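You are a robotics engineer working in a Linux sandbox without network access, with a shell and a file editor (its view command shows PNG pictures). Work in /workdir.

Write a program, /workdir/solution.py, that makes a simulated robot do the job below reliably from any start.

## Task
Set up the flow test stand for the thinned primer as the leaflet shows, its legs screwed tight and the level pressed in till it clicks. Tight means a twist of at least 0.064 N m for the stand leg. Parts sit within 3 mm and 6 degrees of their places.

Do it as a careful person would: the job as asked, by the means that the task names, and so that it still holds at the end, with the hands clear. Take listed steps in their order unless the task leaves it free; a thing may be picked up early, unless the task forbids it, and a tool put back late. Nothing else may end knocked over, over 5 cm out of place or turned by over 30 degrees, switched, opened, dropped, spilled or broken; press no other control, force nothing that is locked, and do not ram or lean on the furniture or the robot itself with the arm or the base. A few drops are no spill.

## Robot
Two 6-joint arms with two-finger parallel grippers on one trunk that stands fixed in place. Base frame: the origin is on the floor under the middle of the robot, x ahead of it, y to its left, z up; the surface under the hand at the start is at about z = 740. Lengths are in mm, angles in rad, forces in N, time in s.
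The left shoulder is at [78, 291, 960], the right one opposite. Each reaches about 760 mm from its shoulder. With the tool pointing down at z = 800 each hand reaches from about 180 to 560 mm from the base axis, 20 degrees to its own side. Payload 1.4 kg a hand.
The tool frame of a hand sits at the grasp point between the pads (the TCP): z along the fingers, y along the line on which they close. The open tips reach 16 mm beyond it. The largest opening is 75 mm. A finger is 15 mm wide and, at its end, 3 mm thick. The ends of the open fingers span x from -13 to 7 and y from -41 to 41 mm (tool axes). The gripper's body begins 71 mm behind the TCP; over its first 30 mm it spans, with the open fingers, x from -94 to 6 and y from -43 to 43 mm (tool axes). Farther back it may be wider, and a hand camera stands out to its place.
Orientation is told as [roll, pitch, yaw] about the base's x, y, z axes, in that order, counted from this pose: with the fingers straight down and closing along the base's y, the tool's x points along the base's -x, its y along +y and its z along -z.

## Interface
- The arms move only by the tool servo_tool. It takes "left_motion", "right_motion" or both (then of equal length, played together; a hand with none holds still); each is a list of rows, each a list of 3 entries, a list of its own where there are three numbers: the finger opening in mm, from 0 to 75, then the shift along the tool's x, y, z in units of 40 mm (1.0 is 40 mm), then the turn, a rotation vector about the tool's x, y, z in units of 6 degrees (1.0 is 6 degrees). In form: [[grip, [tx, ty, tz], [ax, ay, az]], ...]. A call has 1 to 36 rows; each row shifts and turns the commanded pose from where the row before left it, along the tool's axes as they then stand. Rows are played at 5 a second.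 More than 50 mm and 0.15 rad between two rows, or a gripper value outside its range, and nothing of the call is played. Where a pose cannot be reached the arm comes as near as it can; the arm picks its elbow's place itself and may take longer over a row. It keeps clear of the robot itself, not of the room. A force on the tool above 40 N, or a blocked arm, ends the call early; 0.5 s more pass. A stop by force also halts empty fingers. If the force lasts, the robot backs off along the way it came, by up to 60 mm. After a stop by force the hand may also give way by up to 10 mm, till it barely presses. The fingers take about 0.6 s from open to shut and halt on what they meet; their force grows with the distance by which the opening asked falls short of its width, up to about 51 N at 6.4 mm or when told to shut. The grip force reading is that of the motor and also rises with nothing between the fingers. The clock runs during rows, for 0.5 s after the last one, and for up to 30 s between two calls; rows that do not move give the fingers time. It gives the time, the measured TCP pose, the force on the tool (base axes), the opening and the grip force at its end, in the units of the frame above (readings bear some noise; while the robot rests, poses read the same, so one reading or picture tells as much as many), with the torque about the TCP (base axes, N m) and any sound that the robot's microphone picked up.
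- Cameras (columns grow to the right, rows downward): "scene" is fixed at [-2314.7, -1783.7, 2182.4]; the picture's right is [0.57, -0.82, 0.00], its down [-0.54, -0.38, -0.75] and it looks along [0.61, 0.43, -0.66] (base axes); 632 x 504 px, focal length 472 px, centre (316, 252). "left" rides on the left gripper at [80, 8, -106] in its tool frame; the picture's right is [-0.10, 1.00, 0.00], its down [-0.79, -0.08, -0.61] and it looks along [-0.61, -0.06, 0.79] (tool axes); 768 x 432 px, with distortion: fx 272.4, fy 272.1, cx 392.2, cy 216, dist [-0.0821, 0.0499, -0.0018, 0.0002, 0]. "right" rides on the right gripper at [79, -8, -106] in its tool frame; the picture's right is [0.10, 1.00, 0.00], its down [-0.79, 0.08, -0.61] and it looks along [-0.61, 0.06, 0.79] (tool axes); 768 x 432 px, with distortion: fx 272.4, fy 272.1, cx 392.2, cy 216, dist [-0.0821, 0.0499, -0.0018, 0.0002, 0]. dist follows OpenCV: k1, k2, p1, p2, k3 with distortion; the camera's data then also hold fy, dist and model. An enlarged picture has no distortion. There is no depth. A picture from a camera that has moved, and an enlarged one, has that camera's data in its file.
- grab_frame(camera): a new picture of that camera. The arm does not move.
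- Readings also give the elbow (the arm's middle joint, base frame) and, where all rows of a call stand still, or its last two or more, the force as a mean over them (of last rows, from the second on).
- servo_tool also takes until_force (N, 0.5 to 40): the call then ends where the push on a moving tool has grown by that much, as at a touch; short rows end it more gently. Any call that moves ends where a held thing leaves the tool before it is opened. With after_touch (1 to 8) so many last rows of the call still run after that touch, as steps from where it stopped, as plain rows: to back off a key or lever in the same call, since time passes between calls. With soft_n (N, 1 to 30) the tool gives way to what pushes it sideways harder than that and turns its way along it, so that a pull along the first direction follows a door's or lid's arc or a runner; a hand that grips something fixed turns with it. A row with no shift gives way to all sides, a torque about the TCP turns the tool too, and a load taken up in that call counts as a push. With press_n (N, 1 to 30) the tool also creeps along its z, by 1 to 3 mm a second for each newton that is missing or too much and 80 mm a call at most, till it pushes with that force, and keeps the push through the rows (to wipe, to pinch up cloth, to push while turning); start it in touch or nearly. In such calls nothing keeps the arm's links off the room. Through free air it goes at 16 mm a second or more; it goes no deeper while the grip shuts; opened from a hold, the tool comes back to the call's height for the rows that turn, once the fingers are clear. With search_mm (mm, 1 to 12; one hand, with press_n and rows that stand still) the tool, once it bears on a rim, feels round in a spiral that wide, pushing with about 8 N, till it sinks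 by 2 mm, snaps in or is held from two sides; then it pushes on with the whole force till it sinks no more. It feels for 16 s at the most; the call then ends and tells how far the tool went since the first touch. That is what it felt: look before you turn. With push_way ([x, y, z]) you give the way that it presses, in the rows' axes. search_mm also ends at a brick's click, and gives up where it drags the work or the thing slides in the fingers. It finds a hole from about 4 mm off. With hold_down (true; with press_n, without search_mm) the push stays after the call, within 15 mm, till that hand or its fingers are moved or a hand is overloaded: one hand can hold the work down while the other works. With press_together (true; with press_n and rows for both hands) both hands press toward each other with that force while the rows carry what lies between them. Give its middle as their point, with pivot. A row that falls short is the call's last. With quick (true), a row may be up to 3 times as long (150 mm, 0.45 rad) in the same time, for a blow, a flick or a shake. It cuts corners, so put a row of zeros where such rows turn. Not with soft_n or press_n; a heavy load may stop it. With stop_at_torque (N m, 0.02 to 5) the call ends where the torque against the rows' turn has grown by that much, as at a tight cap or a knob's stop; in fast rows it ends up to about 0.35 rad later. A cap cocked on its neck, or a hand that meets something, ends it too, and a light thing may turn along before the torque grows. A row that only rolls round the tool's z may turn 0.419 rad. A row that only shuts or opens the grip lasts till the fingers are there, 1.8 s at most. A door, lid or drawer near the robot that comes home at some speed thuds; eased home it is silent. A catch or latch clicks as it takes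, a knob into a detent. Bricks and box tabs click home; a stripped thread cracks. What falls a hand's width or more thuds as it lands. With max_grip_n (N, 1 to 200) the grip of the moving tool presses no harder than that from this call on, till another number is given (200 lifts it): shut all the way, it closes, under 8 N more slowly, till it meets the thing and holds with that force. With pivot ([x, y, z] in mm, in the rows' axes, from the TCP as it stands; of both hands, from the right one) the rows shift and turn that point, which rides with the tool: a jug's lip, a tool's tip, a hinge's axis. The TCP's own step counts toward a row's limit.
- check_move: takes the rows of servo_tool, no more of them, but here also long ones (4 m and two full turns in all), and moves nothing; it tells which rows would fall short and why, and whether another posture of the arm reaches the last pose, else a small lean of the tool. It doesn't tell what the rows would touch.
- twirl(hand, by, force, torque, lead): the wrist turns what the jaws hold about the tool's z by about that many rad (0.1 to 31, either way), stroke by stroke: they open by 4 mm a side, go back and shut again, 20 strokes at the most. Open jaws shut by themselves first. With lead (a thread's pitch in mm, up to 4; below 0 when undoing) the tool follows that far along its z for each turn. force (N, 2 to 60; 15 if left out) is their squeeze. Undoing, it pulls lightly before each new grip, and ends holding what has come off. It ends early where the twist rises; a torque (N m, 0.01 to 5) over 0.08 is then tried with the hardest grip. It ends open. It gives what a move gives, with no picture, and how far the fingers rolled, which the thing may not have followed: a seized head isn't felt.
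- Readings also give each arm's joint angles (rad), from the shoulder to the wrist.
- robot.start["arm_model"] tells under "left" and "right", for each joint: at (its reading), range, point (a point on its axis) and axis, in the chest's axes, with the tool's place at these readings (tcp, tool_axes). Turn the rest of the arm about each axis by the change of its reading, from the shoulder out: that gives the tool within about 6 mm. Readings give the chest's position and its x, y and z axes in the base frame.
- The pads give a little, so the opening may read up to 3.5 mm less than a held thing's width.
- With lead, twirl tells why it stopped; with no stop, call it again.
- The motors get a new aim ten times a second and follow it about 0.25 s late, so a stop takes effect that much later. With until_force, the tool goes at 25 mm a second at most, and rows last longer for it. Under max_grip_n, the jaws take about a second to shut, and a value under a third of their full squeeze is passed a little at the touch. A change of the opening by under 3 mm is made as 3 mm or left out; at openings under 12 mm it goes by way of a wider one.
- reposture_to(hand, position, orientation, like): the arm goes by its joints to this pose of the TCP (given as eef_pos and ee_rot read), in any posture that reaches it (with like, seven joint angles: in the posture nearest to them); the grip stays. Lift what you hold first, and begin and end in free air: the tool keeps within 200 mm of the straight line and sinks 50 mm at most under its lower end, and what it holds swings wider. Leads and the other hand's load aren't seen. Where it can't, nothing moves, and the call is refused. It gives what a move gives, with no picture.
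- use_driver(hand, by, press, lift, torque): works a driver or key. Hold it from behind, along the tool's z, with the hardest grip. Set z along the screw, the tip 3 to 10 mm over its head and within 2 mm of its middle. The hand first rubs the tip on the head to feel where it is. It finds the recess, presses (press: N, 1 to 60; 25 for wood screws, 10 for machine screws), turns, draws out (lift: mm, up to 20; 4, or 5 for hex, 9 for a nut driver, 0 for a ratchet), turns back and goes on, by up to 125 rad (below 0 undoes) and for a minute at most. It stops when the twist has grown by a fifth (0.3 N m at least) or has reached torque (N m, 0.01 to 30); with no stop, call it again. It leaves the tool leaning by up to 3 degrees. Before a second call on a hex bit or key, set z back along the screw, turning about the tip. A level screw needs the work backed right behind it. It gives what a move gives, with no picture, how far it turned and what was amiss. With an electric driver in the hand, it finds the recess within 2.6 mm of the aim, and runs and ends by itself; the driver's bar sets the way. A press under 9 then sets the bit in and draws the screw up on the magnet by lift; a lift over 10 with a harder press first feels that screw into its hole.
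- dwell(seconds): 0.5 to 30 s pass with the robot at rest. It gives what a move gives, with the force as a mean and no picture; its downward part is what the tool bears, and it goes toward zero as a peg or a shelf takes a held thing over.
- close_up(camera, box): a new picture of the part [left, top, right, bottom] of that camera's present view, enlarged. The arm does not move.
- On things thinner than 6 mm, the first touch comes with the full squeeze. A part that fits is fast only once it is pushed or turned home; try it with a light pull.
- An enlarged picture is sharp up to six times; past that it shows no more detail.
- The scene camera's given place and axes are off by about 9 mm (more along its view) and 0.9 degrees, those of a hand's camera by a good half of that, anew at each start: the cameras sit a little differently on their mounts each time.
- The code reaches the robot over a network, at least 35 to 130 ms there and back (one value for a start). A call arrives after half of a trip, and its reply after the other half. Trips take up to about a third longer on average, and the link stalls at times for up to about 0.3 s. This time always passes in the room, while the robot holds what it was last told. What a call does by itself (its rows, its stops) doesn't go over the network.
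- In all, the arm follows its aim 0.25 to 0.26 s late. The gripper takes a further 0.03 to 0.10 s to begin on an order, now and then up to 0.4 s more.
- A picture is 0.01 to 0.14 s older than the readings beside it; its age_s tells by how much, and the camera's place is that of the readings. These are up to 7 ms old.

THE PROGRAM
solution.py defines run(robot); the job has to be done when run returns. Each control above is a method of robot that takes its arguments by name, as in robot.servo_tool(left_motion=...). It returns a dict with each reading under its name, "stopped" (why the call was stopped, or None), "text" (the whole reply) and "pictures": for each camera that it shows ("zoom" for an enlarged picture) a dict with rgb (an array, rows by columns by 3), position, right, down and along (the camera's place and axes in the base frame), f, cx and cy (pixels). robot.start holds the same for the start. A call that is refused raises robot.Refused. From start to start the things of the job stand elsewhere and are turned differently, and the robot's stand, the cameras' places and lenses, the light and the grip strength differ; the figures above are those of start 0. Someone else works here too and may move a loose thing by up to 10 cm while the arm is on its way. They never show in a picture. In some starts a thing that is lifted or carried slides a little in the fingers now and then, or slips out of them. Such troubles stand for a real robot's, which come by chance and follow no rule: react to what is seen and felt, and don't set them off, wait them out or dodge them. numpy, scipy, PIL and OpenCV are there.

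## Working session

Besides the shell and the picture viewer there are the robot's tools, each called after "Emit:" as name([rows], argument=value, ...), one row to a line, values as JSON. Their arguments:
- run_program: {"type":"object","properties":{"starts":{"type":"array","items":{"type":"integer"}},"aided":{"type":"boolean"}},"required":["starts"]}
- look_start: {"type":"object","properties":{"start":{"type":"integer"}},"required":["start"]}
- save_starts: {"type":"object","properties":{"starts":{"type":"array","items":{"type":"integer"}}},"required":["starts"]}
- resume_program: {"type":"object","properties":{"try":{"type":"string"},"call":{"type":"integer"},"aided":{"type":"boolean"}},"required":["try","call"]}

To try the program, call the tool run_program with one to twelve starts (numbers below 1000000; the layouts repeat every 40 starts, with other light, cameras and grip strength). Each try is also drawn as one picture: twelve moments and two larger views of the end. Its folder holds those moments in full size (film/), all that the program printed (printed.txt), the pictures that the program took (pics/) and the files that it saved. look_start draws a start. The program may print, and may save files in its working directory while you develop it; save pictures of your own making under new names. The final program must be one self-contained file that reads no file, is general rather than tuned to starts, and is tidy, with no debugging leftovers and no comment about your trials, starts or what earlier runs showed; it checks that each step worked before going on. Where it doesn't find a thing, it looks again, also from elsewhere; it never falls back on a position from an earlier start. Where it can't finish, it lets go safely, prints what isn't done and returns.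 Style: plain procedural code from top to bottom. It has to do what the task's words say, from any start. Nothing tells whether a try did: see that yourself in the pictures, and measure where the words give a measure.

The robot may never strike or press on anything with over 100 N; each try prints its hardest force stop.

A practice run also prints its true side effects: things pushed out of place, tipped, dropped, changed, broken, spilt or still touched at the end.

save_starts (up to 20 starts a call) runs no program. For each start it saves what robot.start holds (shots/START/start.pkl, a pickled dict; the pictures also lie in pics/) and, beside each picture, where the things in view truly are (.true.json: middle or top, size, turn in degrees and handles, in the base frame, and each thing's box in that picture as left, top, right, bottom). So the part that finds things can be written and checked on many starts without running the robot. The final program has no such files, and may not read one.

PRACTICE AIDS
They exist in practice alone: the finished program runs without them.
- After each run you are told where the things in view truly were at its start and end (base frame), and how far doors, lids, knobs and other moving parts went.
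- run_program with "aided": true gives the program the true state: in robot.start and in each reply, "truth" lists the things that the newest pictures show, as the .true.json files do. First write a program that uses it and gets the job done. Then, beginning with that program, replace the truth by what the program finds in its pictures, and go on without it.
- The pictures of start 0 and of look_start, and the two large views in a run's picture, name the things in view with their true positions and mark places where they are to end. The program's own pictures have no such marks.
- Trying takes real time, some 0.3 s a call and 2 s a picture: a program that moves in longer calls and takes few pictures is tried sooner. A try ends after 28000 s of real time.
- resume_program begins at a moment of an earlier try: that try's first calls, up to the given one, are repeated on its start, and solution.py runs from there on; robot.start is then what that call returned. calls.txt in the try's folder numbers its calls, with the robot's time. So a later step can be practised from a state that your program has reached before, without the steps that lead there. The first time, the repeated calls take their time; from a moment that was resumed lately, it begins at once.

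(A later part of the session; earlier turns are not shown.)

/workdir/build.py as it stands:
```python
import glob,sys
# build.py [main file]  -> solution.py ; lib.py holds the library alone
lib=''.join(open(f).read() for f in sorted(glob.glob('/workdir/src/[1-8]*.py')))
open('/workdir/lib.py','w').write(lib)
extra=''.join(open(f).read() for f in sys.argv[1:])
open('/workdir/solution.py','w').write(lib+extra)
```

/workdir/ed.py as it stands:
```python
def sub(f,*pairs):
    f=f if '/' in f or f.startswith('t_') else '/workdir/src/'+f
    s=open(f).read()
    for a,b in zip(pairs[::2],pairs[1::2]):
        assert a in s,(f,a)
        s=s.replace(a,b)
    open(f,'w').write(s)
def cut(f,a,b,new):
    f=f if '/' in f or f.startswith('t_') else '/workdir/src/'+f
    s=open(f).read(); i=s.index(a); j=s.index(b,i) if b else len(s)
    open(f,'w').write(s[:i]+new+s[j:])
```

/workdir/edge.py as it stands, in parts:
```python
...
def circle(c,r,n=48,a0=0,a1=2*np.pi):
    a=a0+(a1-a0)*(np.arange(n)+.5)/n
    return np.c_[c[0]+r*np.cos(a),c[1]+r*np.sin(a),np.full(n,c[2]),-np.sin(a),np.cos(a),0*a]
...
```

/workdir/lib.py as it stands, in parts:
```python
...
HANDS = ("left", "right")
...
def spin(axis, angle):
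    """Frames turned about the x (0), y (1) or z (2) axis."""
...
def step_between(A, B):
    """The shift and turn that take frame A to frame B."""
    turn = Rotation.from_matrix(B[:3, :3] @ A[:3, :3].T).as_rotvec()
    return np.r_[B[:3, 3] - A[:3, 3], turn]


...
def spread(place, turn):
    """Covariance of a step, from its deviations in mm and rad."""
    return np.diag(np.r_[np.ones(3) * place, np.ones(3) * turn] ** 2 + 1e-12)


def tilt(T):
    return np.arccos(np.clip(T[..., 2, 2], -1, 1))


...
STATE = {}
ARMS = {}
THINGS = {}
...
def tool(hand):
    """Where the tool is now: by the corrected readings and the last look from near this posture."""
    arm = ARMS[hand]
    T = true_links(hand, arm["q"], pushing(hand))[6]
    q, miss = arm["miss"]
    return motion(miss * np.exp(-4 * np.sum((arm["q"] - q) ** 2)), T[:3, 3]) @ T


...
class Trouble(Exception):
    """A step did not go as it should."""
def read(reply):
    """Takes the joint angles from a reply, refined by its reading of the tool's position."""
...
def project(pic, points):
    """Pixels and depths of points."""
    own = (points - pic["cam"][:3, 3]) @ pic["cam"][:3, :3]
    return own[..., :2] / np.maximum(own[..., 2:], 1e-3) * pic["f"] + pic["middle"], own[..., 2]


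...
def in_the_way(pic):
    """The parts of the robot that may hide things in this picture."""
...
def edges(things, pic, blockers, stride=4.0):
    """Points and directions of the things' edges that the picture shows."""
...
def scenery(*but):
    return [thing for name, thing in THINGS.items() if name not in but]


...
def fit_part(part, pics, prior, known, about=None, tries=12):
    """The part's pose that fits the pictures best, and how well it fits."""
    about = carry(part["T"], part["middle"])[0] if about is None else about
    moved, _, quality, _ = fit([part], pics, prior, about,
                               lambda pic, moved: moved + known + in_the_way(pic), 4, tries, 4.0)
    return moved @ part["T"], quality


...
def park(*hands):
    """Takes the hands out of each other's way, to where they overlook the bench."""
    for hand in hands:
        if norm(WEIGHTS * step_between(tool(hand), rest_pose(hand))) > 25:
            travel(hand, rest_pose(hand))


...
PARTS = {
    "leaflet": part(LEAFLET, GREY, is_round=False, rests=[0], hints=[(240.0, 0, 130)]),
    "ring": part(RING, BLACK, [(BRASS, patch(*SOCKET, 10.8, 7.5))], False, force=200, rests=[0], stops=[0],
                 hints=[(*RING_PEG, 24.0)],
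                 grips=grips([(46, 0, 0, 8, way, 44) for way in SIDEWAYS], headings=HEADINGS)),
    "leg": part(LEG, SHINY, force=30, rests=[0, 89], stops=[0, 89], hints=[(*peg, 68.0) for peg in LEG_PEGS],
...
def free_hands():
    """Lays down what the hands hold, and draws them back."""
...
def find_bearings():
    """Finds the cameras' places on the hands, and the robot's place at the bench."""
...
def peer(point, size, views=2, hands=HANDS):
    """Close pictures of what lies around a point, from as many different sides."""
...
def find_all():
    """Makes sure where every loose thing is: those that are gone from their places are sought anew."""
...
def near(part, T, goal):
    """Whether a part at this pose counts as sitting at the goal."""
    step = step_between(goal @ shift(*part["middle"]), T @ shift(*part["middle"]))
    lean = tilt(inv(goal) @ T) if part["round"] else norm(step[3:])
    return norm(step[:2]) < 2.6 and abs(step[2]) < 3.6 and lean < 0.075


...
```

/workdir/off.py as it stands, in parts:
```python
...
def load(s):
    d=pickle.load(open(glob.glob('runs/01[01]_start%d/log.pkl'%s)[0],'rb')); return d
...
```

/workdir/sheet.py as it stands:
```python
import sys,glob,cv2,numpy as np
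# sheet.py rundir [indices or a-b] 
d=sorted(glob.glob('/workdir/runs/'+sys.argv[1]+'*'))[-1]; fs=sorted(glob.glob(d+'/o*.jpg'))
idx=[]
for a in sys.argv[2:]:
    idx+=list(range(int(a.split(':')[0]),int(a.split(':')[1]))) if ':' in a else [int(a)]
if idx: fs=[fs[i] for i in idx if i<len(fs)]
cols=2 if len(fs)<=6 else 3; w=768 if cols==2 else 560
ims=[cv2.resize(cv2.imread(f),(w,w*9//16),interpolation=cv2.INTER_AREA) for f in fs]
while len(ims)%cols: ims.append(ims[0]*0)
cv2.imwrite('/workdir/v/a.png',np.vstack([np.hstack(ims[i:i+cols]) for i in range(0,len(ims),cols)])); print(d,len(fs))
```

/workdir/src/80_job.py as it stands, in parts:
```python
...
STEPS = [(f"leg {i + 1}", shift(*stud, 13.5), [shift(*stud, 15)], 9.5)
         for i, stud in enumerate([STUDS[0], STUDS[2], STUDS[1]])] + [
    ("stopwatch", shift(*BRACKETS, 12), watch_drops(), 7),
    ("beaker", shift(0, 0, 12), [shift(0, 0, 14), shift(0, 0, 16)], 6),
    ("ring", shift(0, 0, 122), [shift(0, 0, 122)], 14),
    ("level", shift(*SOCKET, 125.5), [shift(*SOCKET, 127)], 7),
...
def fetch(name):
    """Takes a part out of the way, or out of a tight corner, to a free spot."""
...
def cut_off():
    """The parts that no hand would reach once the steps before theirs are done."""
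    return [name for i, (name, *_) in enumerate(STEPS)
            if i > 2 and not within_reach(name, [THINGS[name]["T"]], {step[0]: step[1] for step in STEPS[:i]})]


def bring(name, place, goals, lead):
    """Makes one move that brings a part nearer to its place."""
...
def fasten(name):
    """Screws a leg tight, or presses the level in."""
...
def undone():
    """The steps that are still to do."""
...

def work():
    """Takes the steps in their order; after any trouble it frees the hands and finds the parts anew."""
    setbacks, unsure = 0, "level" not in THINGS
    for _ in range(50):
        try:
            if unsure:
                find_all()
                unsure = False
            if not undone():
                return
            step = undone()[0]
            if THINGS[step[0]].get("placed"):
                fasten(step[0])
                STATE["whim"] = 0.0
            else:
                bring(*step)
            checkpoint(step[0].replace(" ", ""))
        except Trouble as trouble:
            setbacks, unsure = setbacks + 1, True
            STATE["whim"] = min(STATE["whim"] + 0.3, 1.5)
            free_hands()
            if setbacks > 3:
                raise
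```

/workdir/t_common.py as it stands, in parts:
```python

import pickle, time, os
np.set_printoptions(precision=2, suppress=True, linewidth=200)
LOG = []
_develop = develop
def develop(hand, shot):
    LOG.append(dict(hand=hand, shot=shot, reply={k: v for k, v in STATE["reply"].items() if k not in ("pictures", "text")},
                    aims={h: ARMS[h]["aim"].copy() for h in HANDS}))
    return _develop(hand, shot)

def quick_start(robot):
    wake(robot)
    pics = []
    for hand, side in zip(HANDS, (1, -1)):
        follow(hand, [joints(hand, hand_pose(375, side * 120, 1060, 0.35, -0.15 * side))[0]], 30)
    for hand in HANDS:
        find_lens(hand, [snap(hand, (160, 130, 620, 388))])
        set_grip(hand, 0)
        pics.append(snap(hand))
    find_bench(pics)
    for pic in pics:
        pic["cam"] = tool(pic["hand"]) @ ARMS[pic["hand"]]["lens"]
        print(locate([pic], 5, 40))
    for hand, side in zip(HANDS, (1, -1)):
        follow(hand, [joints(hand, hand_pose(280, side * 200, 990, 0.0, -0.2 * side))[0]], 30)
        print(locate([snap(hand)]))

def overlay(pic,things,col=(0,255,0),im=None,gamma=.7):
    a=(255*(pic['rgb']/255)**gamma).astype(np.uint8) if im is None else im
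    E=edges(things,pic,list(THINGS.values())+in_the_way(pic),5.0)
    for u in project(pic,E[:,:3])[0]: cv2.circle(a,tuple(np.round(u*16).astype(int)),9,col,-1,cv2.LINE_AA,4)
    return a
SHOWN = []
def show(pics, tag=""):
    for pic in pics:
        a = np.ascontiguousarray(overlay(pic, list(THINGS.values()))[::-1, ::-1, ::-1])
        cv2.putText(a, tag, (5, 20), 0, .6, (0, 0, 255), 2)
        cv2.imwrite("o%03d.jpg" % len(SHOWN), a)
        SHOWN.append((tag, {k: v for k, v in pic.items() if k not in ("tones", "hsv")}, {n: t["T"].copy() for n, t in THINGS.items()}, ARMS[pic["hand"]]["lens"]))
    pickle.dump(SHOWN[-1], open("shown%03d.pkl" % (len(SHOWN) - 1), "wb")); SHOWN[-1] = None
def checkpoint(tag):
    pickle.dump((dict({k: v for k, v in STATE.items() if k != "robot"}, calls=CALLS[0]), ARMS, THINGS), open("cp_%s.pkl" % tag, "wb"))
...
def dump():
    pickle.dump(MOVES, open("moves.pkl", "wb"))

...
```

```bash
cd /workdir; python3 - <<'E'
from ed import *
cut('80_job.py','def work():',None,'''def review():
    """Looks the finished stand over."""
    pics = peer(np.array([0.0, -30, 70]), 125, 3)
    for name, place, *_ in STEPS[3:]:
        T, quality = fit_part(THINGS[name], pics, spread(2, 0.03), scenery(name))
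        if quality > 0 and not (quality > 0.2 and near(THINGS[name], T, place)):
            raise Trouble(f"the {name} has left its place")


def advance():
    """Does the next piece of work."""
    step = undone()[0]
    if THINGS[step[0]].get("placed"):
        fasten(step[0])
    elif len(undone()) == len(STEPS) and cut_off():
        fetch(cut_off()[0])
    else:
        bring(*step)
    if step not in undone():
        STATE["whim"] = 0.0


def work():
    """Takes the steps in their order; after any trouble it frees the hands and finds the parts anew."""
    setbacks, unsure = 0, "level" not in THINGS
    for _ in range(60):
        try:
            if unsure:
                find_all()
                unsure = False
            if not undone():
                return review()
            advance()
        except Trouble as trouble:
            setbacks, unsure = setbacks + 1, True
            STATE["whim"] = min(STATE["whim"] + 0.3, 1.5)
            free_hands()
            if setbacks > 11:
                raise
    raise Trouble("the parts do not stay in their places")


def run(robot):
    wake(robot)
    try:
        find_bearings()
        work()
        park(*HANDS)
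    except (Trouble, robot.Refused) as trouble:
        free_hands()
        print(f"Stopped, because {trouble}. Not done: {', '.join(step[0] for step in undone()) or 'nothing'}.")
''')
sub('80_job.py','if step not in undone():','if step[0] not in [left[0] for left in undone()]:')
open('t_common.py','w').write('''

import pickle, time, os
np.set_printoptions(precision=2, suppress=True, linewidth=200)
DEPTH, CALLS, SHOWN, TW = [0], [0], [0], []
def note(*a):
    with open("log.txt", "a") as f:
        f.write(" " * DEPTH[0] + " ".join(" ".join(("%.2f" % x if isinstance(x, (float, np.floating)) else str(x)).split()) for x in a) + "\\n")
def when(): return "c%d t%d" % (CALLS[0], STATE["reply"]["time"])
def deg(step): return step * [1, 1, 1, 57.3, 57.3, 57.3]
def desc(T):
    h = np.arctan2(-T[0, 1], T[1, 1]); M = spin(2, -h) @ T
    return "p%d h%d" % (np.degrees(np.arctan2(M[0, 2], -M[2, 2])), np.degrees(h))
def where(T): return "(%.1f %.1f %.1f t%.0f h%.0f)" % (*T[:3, 3], np.degrees(tilt(T)), np.degrees(np.arctan2(T[1, 0], T[0, 0])))
def overlay(pic,things,col=(0,255,0),im=None,gamma=.7):
    a=(255*(pic['rgb']/255)**gamma).astype(np.uint8) if im is None else im
    E=edges(things,pic,list(THINGS.values())+in_the_way(pic),5.0)
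    for u in project(pic,E[:,:3])[0]: cv2.circle(a,tuple(np.round(u*16).astype(int)),9,col,-1,cv2.LINE_AA,4)
    return a
def show(pics, tag=""):
    for pic in pics:
        a = np.ascontiguousarray(overlay(pic, list(THINGS.values()))[::-1, ::-1, ::-1])
        cv2.putText(a, "%d %s" % (SHOWN[0], tag), (5, 20), 0, .6, (0, 0, 255), 2)
        cv2.imwrite("o%03d.jpg" % SHOWN[0], a)
        pickle.dump((tag, {k: v for k, v in pic.items() if isinstance(k, str) and k not in ("tones", "plain")}, {n: t["T"].copy() for n, t in THINGS.items()}, ARMS[pic["hand"]]["lens"]), open("shown%03d.pkl" % SHOWN[0], "wb"))
        SHOWN[0] += 1
def checkpoint(tag=""):
    slim = {n: {k: v for k, v in t.items() if k not in ("grips",)} for n, t in THINGS.items()}
    pickle.dump((dict({k: v for k, v in STATE.items() if k not in ("robot", "reply")}, calls=CALLS[0]), ARMS, slim), open("cp_%d.pkl" % CALLS[0], "wb"))
    note("== checkpoint", tag, when())
def resume(robot, path):
    wake(robot)
    st, ar, th = pickle.load(open("/workdir/runs/" + path, "rb"))
    CALLS[0] = st.get("calls", 0)
    STATE.update(st); ARMS.update(ar); THINGS.update(th)
    for n, t in THINGS.items():
        if n.split()[0] in PARTS and "skin" in t: t.update(PARTS[n.split()[0]])
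    read(robot.start)
def feel(hand):
    r = STATE["reply"]
    return "F %s M %s lean %s gap %.1f %.0fN" % (np.array(r[hand + "_contact_force"]), np.array(r[hand + "_moment"]), ((ARMS[hand]["aim"] - ARMS[hand]["q"]) * 1000).round(), ARMS[hand]["gap"], r[hand + "_grip_force"])
class Counted:
    def __init__(self, robot): self.robot = robot; self.start = robot.start; self.Refused = robot.Refused
    def __getattr__(self, name):
        def call(**k):
            CALLS[0] += 1
            r = getattr(self.robot, name)(**k)
            if r.get("sound"): note("SOUND", r["sound"], "c%d" % CALLS[0])
            return r
        return call
_wake = wake
def wake(robot):
    CALLS[0] = SHOWN[0] = DEPTH[0] = 0
    _wake(Counted(robot))
def trace(fname, before=None, after=None):
    inner = globals().get(fname)
    if inner is None: return
    def outer(*a, **k):
        kept = before(*a, **k) if before else None
        DEPTH[0] += 1
        try:
            r = inner(*a, **k)
        except Trouble as why:
            DEPTH[0] -= 1
            if not getattr(why, "told", 0): note("TROUBLE in", fname, why, when()); why.told = 1
            raise
        DEPTH[0] -= 1
        if after: after(r, kept, *a, **k)
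        return r
    globals()[fname] = outer
def _inspect_after(pics, T0, name, *a, **k):
    T = THINGS[name]["T"]
    note("inspect", name, np.array(QUAL[-2:]), where(T), "moved", deg(step_between(T0, T)).round(1), "pic", SHOWN[0])
    show(pics[:1], name)
QUAL = []
def _refit_after(r, k, name, pics, *a, **kw):
    QUAL.append(r)
    if r < 0.27:
        note("poor fit", name, r, where(THINGS[name]["T"]), "pic", SHOWN[0]); show(pics[:1], "poor " + name)
trace("refit", None, _refit_after)
trace("inspect", lambda name, *a, **k: THINGS[name]["T"].copy(), _inspect_after)
def _held_after(r, g0, hand, pics, *a):
    name, g = ARMS[hand]["holds"]
    note("held", name, r, "moved", deg(step_between(g0, g)).round(1), where(THINGS[name]["T"]), "pic", SHOWN[0])
    show(pics[:1], "held " + name)
trace("refit_held", lambda hand, *a: ARMS[hand]["holds"][1], _held_after)
trace("take", lambda name, move: note("take", name, move["hand"], move["width"], desc(THINGS[name]["T"] @ move["grip"]), "grip at", move["grip"][:3, 3].round(), "final" if move.get("final") else "VIA", when()), lambda r, k, name, move: note(" took", feel(move["hand"])))
trace("facing", None, lambda r, k, hand, goal: note("put", where(r), desc(r @ inv(ARMS[hand]["holds"][1])), when()))
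trace("sink", lambda hand, goal, *a: CALLS[0], lambda r, c, hand, goal, *a: note("sink", r, "in", CALLS[0] - c, deg(step_between(goal, tool(hand) @ ARMS[hand]["holds"][1])).round(1), feel(hand)))
trace("twist", None, lambda r, k, *a: TW.append(r))
trace("screw_tight", lambda *a: TW.clear(), lambda *a: note("twists", np.array(TW), when()))
def _survey_after(pics, k, *a):
    SURVEY[:] = pics
SURVEY = []
trace("survey", None, _survey_after)
trace("search", lambda *a: time.process_time(), lambda T, t, name, *a: note("search", name, None if T is None else where(T), "%.0fs" % (time.process_time() - t)))
trace("peer", lambda p, *a: note("peer", p.round(), when()), lambda pics, *a: show(pics, "peer"))
trace("find_all", lambda: note("find_all", when()), lambda *a: (show(SURVEY[:2], "survey"), note("placed:", [n for n, t in THINGS.items() if t.get("placed")]), checkpoint("found")))
trace("advance", None, lambda *a: checkpoint(undone()[0][0] if undone() else "end"))
for _f in ("fetch", "free_hands", "review", "find_bearings", "lay_down", "press_level"):
    trace(_f, lambda *a, _f=_f: note(_f, *a, when()))
for _f in ("travel", "put", "leave", "bring"):
    trace(_f)
''')
open('t_a.py','w').write('''
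def press_level():
    raise SystemExit
_run = run
def run(robot):
    try: _run(robot)
    except SystemExit: pass
''')
E
sed -i 's/if setbacks > 11/if setbacks > 4/' src/80_job.py; python3 build.py t_common.py t_a.py; python3 -c "import solution"
```

```text
(no output)
```

Emit:
run_program(starts=[0,5])

```text
start 0: the program ran to its end; ended at 1353 s after 867 calls; force stops 0; side effects: none; picture: runs/035_start0/film.png
truly, at the start (base frame, mm): catch beaker middle [367.0, 371.0, 770.0], turned -125.0 degrees; cup ring middle [490.0, 190.0, 763.0], turned -90.0 degrees; flow cup middle [520.0, -171.0, 773.0], turned 72.0 degrees; paint sieve middle [406.0, -295.0, 758.0], turned 61.0 degrees; stopwatch middle [369.0, -47.0, 749.0], turned 68.0 degrees; stand leg middle [330.0, 240.0, 808.0], turned -90.0 degrees; stand leg middle [330.0, 190.0, 808.0], turned -90.0 degrees; stand leg middle [330.0, 140.0, 808.0], turned -90.0 degrees; bubble level middle [270.0, -86.0, 750.0], turned 101.0 degrees; air cap middle [400.0, -455.0, 767.0], turned -90.0 degrees; nozzle seal middle [325.0, -460.0, 757.0], turned -90.0 degrees
truly, at the end (base frame, mm): catch beaker middle [367.0, 371.0, 770.0], turned -125.0 degrees; cup ring middle [490.0, 190.0, 763.0], turned -90.0 degrees; flow cup middle [364.0, -93.0, 766.0], turned -78.0 degrees; paint sieve middle [406.0, -295.0, 758.0], turned 61.0 degrees; stopwatch middle [483.0, -105.0, 765.0], turned -90.0 degrees; stand leg middle [457.0, 49.0, 814.0], turned -115.0 degrees; stand leg middle [457.0, -49.0, 814.0], turned -47.0 degrees; stand leg middle [534.0, 0.0, 814.0], turned -26.0 degrees; bubble level middle [270.0, -86.0, 750.0], turned 101.0 degrees; air cap middle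 [400.0, -455.0, 767.0], turned -90.0 degrees; nozzle seal middle [325.0, -460.0, 757.0], turned -90.0 degrees; air filter middle [485.0, -475.0, 767.0], turned -90.0 degrees; valve stem middle [325.0, -530.0, 773.0], turned -90.0 degrees; air baffle middle [400.0, -525.0, 752.0], turned -90.0 degrees
Stopped, because the cup is not where it should be. Not done: stopwatch, beaker, ring, level, cup, sieve.

start 5: the program ran to its end; ended at 1271 s after 742 calls; force stops 0; side effects: none; picture: runs/035_start5/film.png
truly, at the start (base frame, mm): catch beaker middle [252.0, 152.0, 770.0], turned -111.0 degrees; cup ring middle [490.0, 240.0, 763.0], turned -90.0 degrees; flow cup middle [343.0, 68.0, 773.0], turned 62.0 degrees; paint sieve middle [363.0, -300.0, 754.0], turned 9.0 degrees; stopwatch middle [290.0, -82.0, 749.0], turned 8.0 degrees; stand leg middle [330.0, 290.0, 808.0], turned -90.0 degrees; stand leg middle [330.0, 240.0, 808.0], turned -90.0 degrees; stand leg middle [330.0, 190.0, 808.0], turned -90.0 degrees; nozzle seal middle [325.0, -410.0, 757.0], turned -90.0 degrees; air cap middle [400.0, -405.0, 767.0], turned -90.0 degrees; air filter middle [485.0, -425.0, 767.0], turned -90.0 degrees; valve stem middle [325.0, -480.0, 773.0], turned -90.0 degrees; leaflet middle [692.0, -63.0, 873.0], turned -92.0 degrees; air baffle middle [400.0, -475.0, 752.0], turned -90.0 degrees
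truly, at the end (base frame, mm): catch beaker middle [480.0, 51.0, 782.0], turned -111.0 degrees; cup ring middle [480.0, 50.0, 868.0], turned -90.0 degrees; flow cup middle [343.0, 68.0, 773.0], turned 62.0 degrees; paint sieve middle [363.0, -300.0, 754.0], turned 9.0 degrees; stopwatch middle [485.0, -54.0, 761.0], turned -91.0 degrees; stand leg middle [457.0, 99.0, 814.0], turned -176.0 degrees; stand leg middle [457.0, 1.0, 814.0], turned -143.0 degrees; stand leg middle [534.0, 50.0, 814.0], turned -141.0 degrees; bubble level middle [547.0, -261.0, 750.0], turned 75.0 degrees; air filter middle [485.0, -425.0, 767.0], turned -90.0 degrees; filter cover middle [560.0, -450.0, 756.0], turned -90.0 degrees; air cap middle [400.0, -405.0, 767.0], turned -90.0 degrees; leaflet middle [692.0, -63.0, 873.0], turned -92.0 degrees; air baffle middle [400.0, -475.0, 752.0], turned -90.0 degrees; ring nut middle [485.0, -520.0, 760.0], turned -90.0 degrees; nozzle seal middle [325.0, -410.0, 757.0], turned -90.0 degrees
Stopped, because the level lies otherwise than it seemed. Not done: level, cup, sieve.
```

```bash
cd /workdir; W=170 ./lg 035_start0 | grep -v "held leg" | head -150
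```

```text
/workdir/runs/035_start0
find_bearings c0 t0
find_all c8 t8
 search leaflet (235.1 94.8 -0.6 t3 h-8) 1s
 search sieve (-73.7 -292.0 4.1 t12 h-90) 2s
 search stopwatch (-112.5 -46.9 0.0 t0 h158) 2s
 search ring (9.7 189.9 17.6 t0 h0) 1s
 search leg 1 (-149.9 140.0 5.7 t0 h-0) 0s
 search leg 2 (-150.2 190.2 6.1 t0 h-0) 0s
 search leg 3 (-150.2 239.9 6.4 t0 h0) 0s
 search beaker (-113.1 369.8 3.0 t0 h0) 4s
 search cup (40.2 -170.8 0.0 t0 h-0) 2s
 search level (-209.5 -86.0 0.7 t1 h0) 3s
placed: []
== checkpoint found c30 t32
  take leg 1 left 18 p30 h-33 grip at [ 2. -4. 108.] final c32 t58
   inspect leg 1 [0.67 0.66] (-149.8 139.7 5.9 t0 h146) moved [ 0.2 -0.4 -0. -0. -0.1 -60.7] pic 2
  took F [ 0.5 0. -1. ] M [-0.01 0.01 0.02] lean [ -3. -11. -15. 5. -4. 1.] gap 17.1 28N
   put (54.0 0.0 15.0 t0 h-150) p30 h-30 c46 t84
   sink -0.21 in 6 [ 1.4 -2.2 -0.2 -0.2 -0.3 -0.1] F [-1.3 1.4 1.1] M [0.07 0. 0. ] lean [-2. 23. -0. 2. -2. 2.] gap 17.1 28N
  inspect leg 1 [0.66 0.49] (54.8 -0.4 11.1 t0 h140) moved [ 0.8 -0.4 -2.4 -0. 0. 139.5] pic 5
== checkpoint leg 1 c75 t116
 twists [0.04 0.03 0.03 0.05 0.02 0. 0.04 0.04 0.07 0.14 0.18] c146 t287
== checkpoint leg 2 c146 t287
  take leg 2 left 18 p29 h-24 grip at [ -1. -5. 108.] final c147 t291
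   inspect leg 2 [0.68 0.68] (-149.7 189.7 5.9 t0 h155) moved [ 0.5 -0.4 -0. 0. -0. -105.5] pic 6
  TROUBLE in take the leg 2 lies otherwise than it seemed c151 t296
free_hands c151 t296
find_all c155 t302
placed: ['leg 1']
== checkpoint found c177 t332
  take leg 2 left 18 p29 h-28 grip at [ -4. -4. 108.] final c179 t338
   inspect leg 2 [0.67 0.66] (-149.8 189.9 5.9 t0 h-134) moved [ 0.4 -0.2 0. 0. 0.1 -60.1] pic 9
  took F [-0.2 -0.4 -0.7] M [ 0.01 -0.01 -0.01] lean [ 2. -13. -11. 1. -3. -4.] gap 17.1 29N
   put (-22.8 -48.9 15.0 t0 h-90) p29 h-44 c193 t365
   sink 0.38 in 6 [-0.4 -0.9 0.4 0.4 0.5 -0. ] F [-0.8 -0.1 1.2] M [-0.03 0.04 0.02] lean [ 2. 11. 10. -12. -7. 3.] gap 17.1 28N
  inspect leg 2 [0.61 0.44] (-22.8 -48.9 11.1 t0 h136) moved [ 0. 0. -2.4 -0. -0. 136.2] pic 12
== checkpoint leg 2 c220 t393
 twists [ 0. 0.05 0.06 -0.04 0.19 0.14] c269 t520
== checkpoint leg 3 c269 t520
  take leg 3 left 18 p20 h-6 grip at [ 3. 1. 109.] final c270 t524
   inspect leg 3 [0.64 0.61] (-150.2 239.5 5.8 t0 h160) moved [-0. -0.4 -0.1 -0. -0.1 1.1] pic 13
  took F [-0.5 0.6 -1.4] M [-0.02 -0.01 -0.01] lean [ 0. -7. -17. 9. 4. 2.] gap 16.9 28N
   put (-22.8 48.9 15.0 t0 h135) p19 h-30 c284 t544
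   sink -0.03 in 4 [-0.1 -0.9 -0. 0.1 0.4 -0.1] F [1.1 0.7 0.1] M [ 0.01 -0.07 -0.01] lean [ 4. 12. 0. -1. 5. 4.] gap 16.9 28N
  inspect leg 3 [0.6 0.47] (-21.1 47.9 11.1 t0 h143) moved [ 1.7 -1. -2.4 0.1 -0. 143. ] pic 16
== checkpoint leg 3 c308 t569
 twists [0.04 0.03 0.07 0.01 0.15 0.2 ] c363 t701
== checkpoint stopwatch c363 t701
  take stopwatch right 60 p9 h67 grip at [-0. 2. 23.] final c364 t704
   inspect stopwatch [0.45 0.38] (-112.8 -46.4 -0.1 t0 h158) moved [-0.5 0.5 -0.1 -0.1 0. -0.2] pic 17
  took F [ 0.5 0.3 -1.6] M [ 0. 0.01 -0.04] lean [ -0. -18. -8. 11. 2. -5.] gap 59.3 25N
   put (5.1 -105.1 14.0 t0 h0) p10 h-90 c376 t725
   held stopwatch 0.42 moved [-1.7 2. 1.9 -0.7 -0.6 -0.2] (7.1 -106.7 41.0 t1 h-0) pic 18
   held stopwatch 0.43 moved [ 0.7 -0. -0.8 -0.2 1.6 -0. ] (4.9 -103.8 26.3 t1 h-0) pic 19
   sink 5.36 in 7 [ 1.7 0.5 5.4 0.4 -0.6 -0. ] F [ 1.2 -1.3 6.2] M [ 0.11 0.18 -0.01] lean [12. 41. 12. -0. 1. 6.] gap 59.3 25N
   held stopwatch 0.44 moved [ 0.1 -0. -0.1 -0. 0.2 -0. ] (5.5 -103.8 27.8 t1 h0) pic 20
   sink 4.31 in 8 [ 0.9 0.2 4.3 0.1 -0.5 0.1] F [-0.7 -0.1 6.1] M [-0.1 0.22 -0.03] lean [ -0. 44. 11. -13. 6. 8.] gap 59.3 25N
   held stopwatch 0.44 moved [ 0. -0.1 0. 0. 0.1 -0. ] (4.1 -105.7 26.1 t0 h0) pic 21
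   sink 5.19 in 7 [ 1. -0.4 5.2 -0. 0. 0. ] F [-0.2 -1. 6.3] M [0.1 0.18 0.01] lean [ 10. 39. 13. -31. -4. 4.] gap 59.3 25N
   held stopwatch 0.42 moved [-0. 0. -0.1 -0. -0.1 -0. ] (5.6 -106.4 23.4 t0 h0) pic 22
   sink 4.51 in 7 [ 0.8 1.2 4.5 0.4 -0.3 0.1] F [-1.6 -0.2 6.1] M [-0.09 0.16 0.01] lean [-5. 44. 7. -4. -5. 9.] gap 59.3 24N
  TROUBLE in put the stopwatch does not go into its place c453 t809
free_hands c453 t809
 lay_down right c455 t812
   put (-150.0 -130.0 0.0 t0 h120) p11 h29 c455 t812
   held stopwatch 0.43 moved [ 0.1 0.1 0.3 0.2 0.7 -0.1] (-149.6 -130.2 19.8 t1 h120) pic 23
   held stopwatch 0.45 moved [-0. -0.1 -0.4 0. -0.8 0.1] (-150.9 -129.0 3.7 t1 h120) pic 24
   sink 0.89 in 2 [ 2.1 0.7 0.9 0.3 -0.3 -0.2] F [-0.8 0.3 2.9] M [0.03 0.07 0.02] lean [ 1. 19. 7. -12. 0. -4.] gap 59.3 25N
find_all c476 t839
placed: ['leg 1', 'leg 2', 'leg 3']
== checkpoint found c498 t871
  take stopwatch right 60 p9 h29 grip at [-0. 2. 23.] final c500 t877
   inspect stopwatch [0.46 0.4 ] (-149.5 -129.1 -0.1 t0 h120) moved [-0. 1. -0.1 -0. 0.1 0. ] pic 27
  took F [ 0.5 0.2 -0.5] M [-0.01 -0.02 0.01] lean [ 4. -10. -13. 8. -2. -1.] gap 59.3 22N
   put (5.1 -105.1 14.0 t0 h0) p9 h-89 c512 t897
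   held stopwatch 0.43 moved [-1.3 2. 0.9 -0.7 -0.4 -0.1] (7.4 -106.5 40.6 t1 h0) pic 28
   held stopwatch 0.45 moved [ 0.6 -0.1 -0.5 -0.1 1.6 -0.2] (3.8 -105.2 25.7 t1 h0) pic 29
   sink 4.99 in 8 [ 0.9 0.1 5. -0.1 0.1 0.2] F [-0.5 -1.9 5.6] M [0.09 0.21 0.05] lean [ 1. 41. 15. -40. 4. 0.] gap 59.3 23N
   held stopwatch 0.44 moved [ 0.1 0. 0. -0.1 0.2 -0.1] (5.6 -105.0 21.8 t0 h0) pic 30
   sink 4.22 in 7 [ 1.4 -0.6 4.2 -0.3 -0.1 -0.1] F [ 0. -1.6 6.2] M [-0.06 0.19 0.04] lean [ 9. 35. 16. -16. 9. -0.] gap 59.3 22N
   held stopwatch 0.45 moved [ 0. 0. -0. 0. 0. -0.] (4.6 -104.8 23.4 t0 h0) pic 31
   sink 5.41 in 8 [ 1.8 1.1 5.4 0.1 -0.3 -0.1] F [ 0. -0.2 6.8] M [ 0.1 -0.2 0. ] lean [-2. 41. 19. -8. 2. -8.] gap 59.3 22N
   held stopwatch 0.44 moved [ 0.1 -0. -0.1 0. 0.1 0. ] (3.7 -105.5 26.9 t0 h-0) pic 32
   sink 5.36 in 8 [ 1.1 0.6 5.4 0.2 -0. -0.1] F [-0.8 -1.8 6.9] M [ 0.12 -0.2 -0.02] lean [-3. 47. 24. -0. -8. -4.] gap 59.3 23N
  TROUBLE in put the stopwatch does not go into its place c576 t963
free_hands c576 t963
 lay_down right c578 t967
   put (-130.0 -130.0 0.0 t0 h120) p11 h29 c578 t967
   held stopwatch 0.45 moved [-0.6 0. 0.5 -0. -1.4 0.3] (-130.8 -129.0 18.8 t1 h120) pic 33
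   held stopwatch 0.45 moved [ 0.1 0. 0.1 -0. 0.3 -0.1] (-129.2 -129.7 4.5 t0 h120) pic 34
   sink -0.13 in 1 [ 1.3 -0. -0.1 0.1 -0.1 0. ] F [ 0.3 -0.3 1.8] M [0.03 0.07 0.04] lean [-3. 14. 5. -3. 8. 3.] gap 59.3 23N
find_all c593 t988
placed: ['leg 1', 'leg 2', 'leg 3']
== checkpoint found c615 t1019
  take stopwatch right 60 p9 h29 grip at [-0. 2. 23.] final c617 t1025
   inspect stopwatch [0.46 0.4 ] (-130.0 -130.1 -0.1 t0 h120) moved [ 0.1 0.9 -0.1 -0. 0.1 -0.1] pic 37
  took F [-0.7 -0.1 -1.2] M [ 0.02 -0.01 -0.03] lean [ -5. -12. -11. 8. 5. -2.] gap 59.4 22N
   put (5.1 -105.1 16.5 t0 h0) p10 h-90 c628 t1044
   held stopwatch 0.41 moved [-1.3 2. 1.5 -0.6 -0.4 -0.2] (7.1 -106.3 42.1 t1 h0) pic 38
   held stopwatch 0.44 moved [ 0.9 -0.1 -1. -0.1 1.8 0.1] (4.5 -103.2 28.0 t2 h-0) pic 39
   sink 2.20 in 9 [ 1.3 0.7 2.2 0.4 -0.4 0.1] F [-1.4 -1.2 8.3] M [ 0.14 -0.19 -0.04] lean [ 2. 48. 25. -8. -16. 10.] gap 59.4 22N
   held stopwatch 0.41 moved [ 0.1 -0. -0.2 -0.1 0.6 0. ] (6.2 -105.0 29.9 t1 h-0) pic 40
   sink 2.59 in 9 [ 2.3 0.7 2.6 0.4 -0.9 -0. ] F [1.8 0.6 6.5] M [0.1 0.19 0.01] lean [-2. 42. 17. 21. -4. -0.] gap 59.4 22N
   held stopwatch 0.43 moved [ 0.3 -0. -0.2 0. 1.1 -0.1] (4.6 -104.8 25.6 t1 h-0) pic 41
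   sink 2.77 in 9 [ 1.5 1. 2.8 0.3 -0.7 0.1] F [-0.9 0.6 6.9] M [ 0.08 -0.15 0.01] lean [-4. 49. 13. -9. -6. -5.] gap 59.4 22N
   held stopwatch 0.43 moved [-0. 0.1 -0. -0. -0. -0. ] (4.1 -105.9 26.0 t1 h0) pic 42
   sink 2.31 in 9 [ 0. 0.5 2.3 0.1 -0. 0.2] F [-1.2 -2. 5.3] M [0.11 0.19 0.03] lean [ 3. 41. 8. -49. -3. 10.] gap 59.4 22N
  TROUBLE in put the stopwatch does not go into its place c710 t1133
free_hands c710 t1133
 lay_down right c712 t1136
   put (-150.0 -130.0 0.0 t0 h120) p13 h29 c712 t1136
   TROUBLE in travel the right arm was stopped: stopped in row 18 (right hand): the held thing left the tool; the commanded pose is now the measured one c713 t1141
find_all c717 t1147
 search stopwatch (-109.6 -119.3 0.3 t0 h44) 2s
placed: ['leg 1', 'leg 2', 'leg 3']
== checkpoint found c739 t1178
  take stopwatch right 60 p9 h-45 grip at [-0. 2. 23.] final c741 t1187
   inspect stopwatch [0.5 0.4] (-109.4 -119.3 -0.1 t0 h44) moved [ 0.2 0.2 -0.1 0.1 0.1 0. ] pic 45
  took F [-0.8 0.1 0.1] M [ 0. -0.02 -0.03] lean [ -4. -20. -3. 10. 8. -6.] gap 59.3 23N
   put (5.1 -105.1 16.5 t0 h0) p9 h-90 c751 t1205
   held stopwatch 0.43 moved [-2.4 1.9 3.1 -0.5 -0.6 -0.2] (7.2 -106.8 42.7 t1 h-0) pic 46
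   held stopwatch 0.44 moved [ 0.1 0.1 -0. -0.2 0.2 0. ] (4.3 -106.1 28.7 t0 h-0) pic 47
   sink 2.16 in 10 [ 0.2 0.2 2.2 -0.2 0.6 0.3] F [-1.4 -1.7 6.1] M [0.13 0.21 0.03] lean [ 3. 40. 20. -51. -11. 6.] gap 59.3 23N
   held stopwatch 0.43 moved [-0. -0. 0.1 -0. 0.1 0. ] (5.4 -105.3 30.0 t1 h0) pic 48
   sink 3.01 in 10 [ 1.8 1.4 3. 0.1 0.2 -0.1] F [0.5 0.5 6.5] M [ 0.12 -0.16 -0.02] lean [ -5. 39. 34. 12. -12. -6.] gap 59.3 23N
   held stopwatch 0.44 moved [ 0. 0. -0. -0.1 0.2 -0. ] (5.7 -104.9 27.8 t0 h-0) pic 49
   sink 1.99 in 10 [-0. -0.2 2. -0.1 0.3 -0.1] F [-0.6 -1.4 6.5] M [0.07 0.25 0.02] lean [ 6. 52. 13. -39. -6. -1.] gap 59.3 22N
  inspect stopwatch [0.47 0.42] (4.1 -106.6 14.7 t7 h-0) moved [-1. -1.5 2.7 -1.2 7.2 -0.2] pic 50
== checkpoint stopwatch c819 t1275
  fetch cup c820 t1280
   take cup right 58 p20 h48 grip at [ 3. -1. 65.] VIA c820 t1280
    inspect cup [0.68 0.68] (40.2 -170.9 -0.0 t0 h-76) moved [ 0.2 0.1 -0. 0. -0. 25.1] pic 51
   took F [ 0.1 0.2 -2. ] M [-0.01 -0.04 0.01] lean [ 3. -15. -15. 13. 6. 6.] gap 57.4 30N
   lay_down right c835 t1313
     put (-142.3 -88.8 3.9 t48 h176) p-27 h-49 c835 t1313
     held cup 0.73 moved [ 0.4 -0.5 -0.1 0.2 0.1 -0.1] (-142.7 -88.1 21.7 t48 h176) pic 52
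     held cup 0.72 moved [ 0. -0. -0. 0. 0. -0.] (-143.1 -88.6 7.1 t48 h176) pic 53
     sink 0.33 in 4 [ 1. 1.3 0.3 0.3 -0.3 -0.1] F [-0.4 0.7 2.5] M [ 0.05 0. -0.02] lean [ -7. 22. 13. 2. -14. -2.] gap 57.4 30N
    poor fit cup 0.03 (-140.0 -87.5 4.2 t48 h176) pic 54
   TROUBLE in inspect the cup is not where it should be c859 t1340
free_hands c859 t1340
free_hands c863 t1346
```

```bash
cd /workdir; W=170 ./lg 035_start5 | grep -v "held leg" | head -150; ls -la --time-style=full-iso runs/035_start0/cp_30.pkl runs/035_start5/cp_30.pkl runs/035_start0/log.txt runs/035_start5/log.txt
```

```text
/workdir/runs/035_start5
find_bearings c0 t0
find_all c8 t8
 search leaflet (213.5 -119.3 2.1 t3 h-0) 1s
 search sieve (-115.8 -350.8 -0.8 t1 h105) 2s
 search stopwatch (-190.2 -130.6 0.7 t1 h97) 2s
 search ring (9.6 190.1 17.5 t1 h0) 1s
 search leg 1 (-150.1 140.6 6.0 t0 h-0) 1s
 search leg 2 (-150.3 190.8 6.1 t0 h0) 0s
 search leg 3 (-150.3 240.0 6.2 t0 h0) 0s
 search beaker (-228.4 102.8 2.7 t2 h-0) 4s
 search cup (-137.1 18.7 0.1 t0 h-0) 2s
 search level (67.0 -311.2 0.6 t2 h-0) 3s
placed: []
== checkpoint found c30 t34
  take leg 1 left 18 p29 h-27 grip at [ -1. -5. 108.] final c32 t59
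   inspect leg 1 [0.58 0.56] (-149.1 139.6 5.9 t0 h-54) moved [ 1.1 -0.8 -0.1 -0.1 -0.1 48.9] pic 2
  took F [ 0.9 0.2 -1.3] M [ 0.01 -0.02 -0.01] lean [ 2. -11. -13. 6. 4. 0.] gap 16.9 27N
   put (54.0 0.0 15.0 t0 h-105) p30 h-30 c43 t82
   sink -0.58 in 7 [ 2.9 -2.4 -0.6 -0.2 0.1 -0. ] F [0.5 0.3 0.8] M [0. 0. 0.01] lean [-1. 13. 11. 9. 7. 1.] gap 16.9 28N
  inspect leg 1 [0.56 0.45] (54.9 -0.4 11.2 t0 h150) moved [ 0.9 -0.4 -2.3 -0. -0. 150. ] pic 5
== checkpoint leg 1 c74 t116
 twists [ 0.04 0.06 0.03 0. -0. 0.05 0.04 0.15 0.1 0.15 0.15] c145 t293
== checkpoint leg 2 c145 t293
  take leg 2 left 18 p19 h-21 grip at [ -2. -3. 109.] final c146 t297
   inspect leg 2 [0.52 0.53] (-149.8 189.9 5.9 t0 h-52) moved [ 0.5 -0.4 -0. 0. -0. 29.4] pic 6
  took F [ 0.4 -0.3 -0.9] M [ 0.01 -0.04 -0.01] lean [ -5. -14. -12. 6. -1. -3.] gap 16.9 27N
   put (-22.8 -48.9 15.0 t0 h-105) p19 h-44 c157 t318
   sink -1.56 in 5 [-0.2 -3.6 -1.6 -0.2 0.4 -0.3] F [-0.3 -0.1 0.9] M [0. 0.04 0.01] lean [ 2. 12. 7. 4. 8. 4.] gap 17.1 28N
  inspect leg 2 [0.52 0.44] (-21.6 -50.5 11.1 t0 h-74) moved [ 1.2 -1.6 -2.4 0.1 0. -73.9] pic 9
== checkpoint leg 2 c178 t340
 twists [0.01 0.06 0.05 0.02 0. 0.14 0.23] c228 t467
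== checkpoint leg 3 c228 t467
  take leg 3 left 18 p19 h-10 grip at [ -3. -1. 109.] final c229 t471
   inspect leg 3 [0.53 0.52] (-149.7 240.1 5.9 t0 h-54) moved [ 0.5 0.1 0. 0.1 0. -29.1] pic 10
  took F [-0.1 0.7 -0.9] M [ 0.02 0. -0.01] lean [ -2. -11. -17. 13. 3. 2.] gap 16.9 26N
   put (-22.8 48.9 15.0 t0 h-45) p19 h-29 c239 t490
   sink 10.66 in 6 [ 2.8 -2.2 10.7 -0.3 -0.1 -0.1] F [ 1.7 -2.7 6.5] M [-0.04 0.01 -0.02] lean [11. 30. 28. 41. 23. 8.] gap 16.7 29N
   sink 12.15 in 3 [ 2.1 -1.1 12.1 -0.5 -0.7 -0.1] F [1.2 0. 7.1] M [ 0.04 0. -0.07] lean [-7. 32. 20. 22. -5. -7.] gap 16.7 28N
   sink 12.24 in 3 [ 1.4 -0.5 12.2 -0.3 -0.7 0. ] F [-0.7 -0.2 6.5] M [ 0.03 0.05 -0.01] lean [-3. 37. 8. -6. -4. -0.] gap 16.7 28N
   sink 12.67 in 2 [ 2.7 -1.8 12.7 -0.1 -0.1 -0. ] F [-0.4 0.4 7.4] M [0.02 0. 0. ] lean [-4. 27. 22. 11. -2. 3.] gap 16.7 28N
  TROUBLE in put the leg 3 does not go into its place c311 t562
free_hands c311 t562
 lay_down left c313 t566
   put (50.0 370.0 0.0 t0 h-0) p20 h15 c313 t566
   sink 4.57 in 1 [ 0.2 -0.1 4.6 -0.3 0.1 0. ] F [-2.3 -0.6 17.3] M [ 0.04 0. -0.02] lean [ -6. 26. 10. -17. 7. -3.] gap 16.7 29N
   sink -0.73 in 0 [-1.9 -1.1 -0.7 -0.6 1.5 -0. ] F [1.2 0.2 4.7] M [-0.02 -0.12 0.01] lean [ -2. -21. 2. -13. 11. 8.] gap 16.7 28N
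find_all c354 t623
placed: ['leg 1', 'leg 2']
== checkpoint found c376 t654
  take leg 3 left 18 p29 h13 grip at [ -5. 0. 108.] final c378 t660
   inspect leg 3 [0.58 0.56] (48.4 369.7 -0.0 t0 h-13) moved [ 0.9 0.1 -0. 0. 0.1 -25.9] pic 21
  TROUBLE in take the leg 3 lies otherwise than it seemed c382 t665
free_hands c382 t665
find_all c386 t672
placed: ['leg 1', 'leg 2']
== checkpoint found c408 t703
  take leg 3 left 18 p29 h15 grip at [ 4. -2. 108.] final c410 t710
   inspect leg 3 [0.59 0.56] (48.6 369.7 -0.0 t0 h-45) moved [ 1. 0. -0. 0.2 -0.1 89.3] pic 24
  took F [-1.3 -0.4 -1.3] M [ 0.03 -0.05 -0.04] lean [ 2. 13. -13. 8. -0. 6.] gap 17.1 27N
   put (-22.8 48.9 15.0 t0 h180) p29 h-29 c429 t747
   sink -0.46 in 5 [ 2.8 -1.3 -0.5 -0.2 0. 0. ] F [-0.1 -0.3 0.8] M [0.02 0.01 0.01] lean [-0. 13. 5. 11. 6. 2.] gap 17.3 28N
  inspect leg 3 [0.52 0.42] (-20.8 47.7 11.1 t0 h-50) moved [ 2. -1.3 -2.4 0. -0. -50.5] pic 27
== checkpoint leg 3 c453 t774
 twists [0.04 0.06 0.03 0. 0.12 0.12 0.21 0.13] c508 t931
== checkpoint stopwatch c508 t931
  take stopwatch right 60 p-10 h7 grip at [ 0. -1. 19.] final c509 t934
   inspect stopwatch [0.52 0.44] (-190.3 -130.0 -0.0 t0 h98) moved [ 0.1 0.5 -0. -0. 0. 0.5] pic 28
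  took F [-1. 0. -0.7] M [-0.01 -0.02 0.01] lean [ -2. -17. -5. 7. 6. -5.] gap 59.6 22N
   put (5.1 -105.1 14.0 t0 h0) p-9 h-90 c522 t956
   held stopwatch 0.46 moved [-1.6 2.1 0.9 -0.8 -1.6 -0.1] (6.4 -104.9 39.9 t2 h0) pic 29
   held stopwatch 0.46 moved [-0. 0. 0.1 -0.1 0. -0. ] (6.3 -104.6 25.5 t0 h-0) pic 30
   sink 3.52 in 7 [ 0.5 -0. 3.5 -0.1 0.6 0.2] F [-4.1 -2.7 6.2] M [-0.17 0.18 0.02] lean [ 11. 30. 12. -46. -17. 6.] gap 59.6 22N
   held stopwatch 0.46 moved [-0. 0. 0. -0. -0. -0.] (6.5 -105.4 27.3 t0 h0) pic 31
   sink 3.50 in 9 [ 0.9 -0.1 3.5 0.6 0.5 -0.1] F [-1. -0.7 6.2] M [-0.2 0.25 0. ] lean [ 1. 44. 11. -47. -33. 1.] gap 59.6 22N
   held stopwatch 0.52 moved [ 0.1 -0.1 -0.3 0.2 -0.3 0. ] (4.8 -104.5 24.3 t1 h0) pic 32
   sink -0.01 in 5 [ 0.1 0.3 -0. -0.1 0.3 -0. ] F [-0.3 -1.4 -0.7] M [-0.02 0.01 -0.01] lean [ 1. 16. 9. -6. -8. 1.] gap 59.6 22N
  inspect stopwatch [0.5 0.49] (6.9 -104.9 11.1 t0 h-1) moved [ 1.8 0.2 -0.9 -0. -0. -0.8] pic 33
== checkpoint beaker c583 t1019
  take beaker left 52 p10 h-44 grip at [-2. 1. 58.] final c584 t1024
   inspect beaker [0.48 0.45] (-228.7 102.1 0.1 t0 h-92) moved [ -0.1 -0.5 0.1 0.1 0. -77.2] pic 34
  took F [-0.6 0.1 -1.1] M [ 0. 0. -0.03] lean [ 4. -8. -10. 13. -6. 2.] gap 50.4 16N
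   put (0.0 0.0 14.0 t0 h-90) p9 h-120 c598 t1055
   held beaker 0.49 moved [ 0.9 0.9 -0.7 -0.1 -0. -0. ] (4.0 -0.6 39.7 t0 h-90) pic 35
   held beaker 0.49 moved [ 0. 0.1 -0.1 -0.1 0. 0. ] (-0.1 1.9 22.6 t0 h-90) pic 36
   sink -1.36 in 4 [-0.6 0.4 -1.4 0.2 0.3 -0. ] F [-0.7 0.9 -0.3] M [ 0.03 0.02 -0.01] lean [-1. 17. -2. -6. 1. 3.] gap 50.4 15N
  inspect beaker [0.44 0.44] (-0.3 0.8 12.2 t0 h-127) moved [ -0.3 0.8 0.2 0. 0. -127. ] pic 37
== checkpoint ring c622 t1086
  take ring left 44 p19 h-14 grip at [ 9. 45. 14.] final c623 t1092
   inspect ring [0.56 0.56] (10.3 189.6 17.4 t0 h0) moved [ 0.5 -0.8 0.1 0.1 0.1 0.2] pic 38
  took F [ 0.2 0.2 -2.9] M [ 0.12 -0.03 0.02] lean [ -0. -21. -12. -1. -8. -2.] gap 43.2 57N
   put (0.0 0.0 122.0 t0 h0) p19 h-15 c633 t1110
   held ring 0.42 moved [-1.7 -0.5 0.2 -0.7 0.4 -1.6] (2.1 1.2 157.5 t1 h2) pic 39
   held ring 0.43 moved [-0. -0. 0.1 -0. -0.2 -0.2] (-0.6 0.2 139.1 t0 h0) pic 40
   sink 0.16 in 8 [ 0.5 -0.5 0.2 0.1 0.4 0. ] F [-0.2 1.1 1.2] M [-0.14 -0.06 -0.03] lean [-1. 22. 9. -6. -2. 4.] gap 43.2 57N
  inspect ring [0.56 0.56] (0.4 -0.7 121.3 t0 h0) moved [ 0.4 -0.7 -0.7 0. 0.1 0.1] pic 41
== checkpoint level c665 t1145
  take level right 22 p29 h23 grip at [-5. -1. 26.] final c666 t1149
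   inspect level [0.6 0.6] (68.1 -310.4 -0.0 t0 h-145) moved [ 0.6 0.8 -0. 0. 0. -153.6] pic 42
  TROUBLE in take the level lies otherwise than it seemed c670 t1156
free_hands c670 t1156
find_all c674 t1162
placed: ['stopwatch', 'ring', 'leg 1', 'leg 2', 'leg 3', 'beaker']
== checkpoint found c696 t1194
  take level right 22 p29 h24 grip at [-4. -2. 26.] final c698 t1201
   inspect level [0.6 0.59] (68.1 -310.4 -0.0 t0 h-145) moved [ 0.3 0.8 -0. 0. -0. -139.9] pic 45
  TROUBLE in take the level lies otherwise than it seemed c702 t1206
free_hands c702 t1206
find_all c706 t1213
placed: ['stopwatch', 'ring', 'leg 1', 'leg 2', 'leg 3', 'beaker']
== checkpoint found c728 t1245
  take level right 22 p29 h32 grip at [-4. -2. 29.] final c730 t1252
   inspect level [0.61 0.62] (67.9 -310.2 -0.0 t0 h-139) moved [ -0. 0.9 -0. 0. 0. -141.6] pic 48
  TROUBLE in take the level lies otherwise than it seemed c734 t1257
free_hands c734 t1257
free_hands c738 t1264
-rw-r--r-- 1 agent agent 344326 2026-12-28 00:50:54.732511268 +0000 runs/035_start0/cp_30.pkl
-rw-r--r-- 1 agent agent  10690 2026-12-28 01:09:28.884558261 +0000 runs/035_start0/log.txt
-rw-r--r-- 1 agent agent 344828 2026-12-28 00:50:53.864615712 +0000 runs/035_start5/cp_30.pkl
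-rw-r--r-- 1 agent agent   8967 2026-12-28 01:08:28.773064151 +0000 runs/035_start5/log.txt
```

```bash
cd /workdir; python3 sheet.py 035_start5 28 30 32 33
```

```text
/workdir/runs/035_start5 4
```

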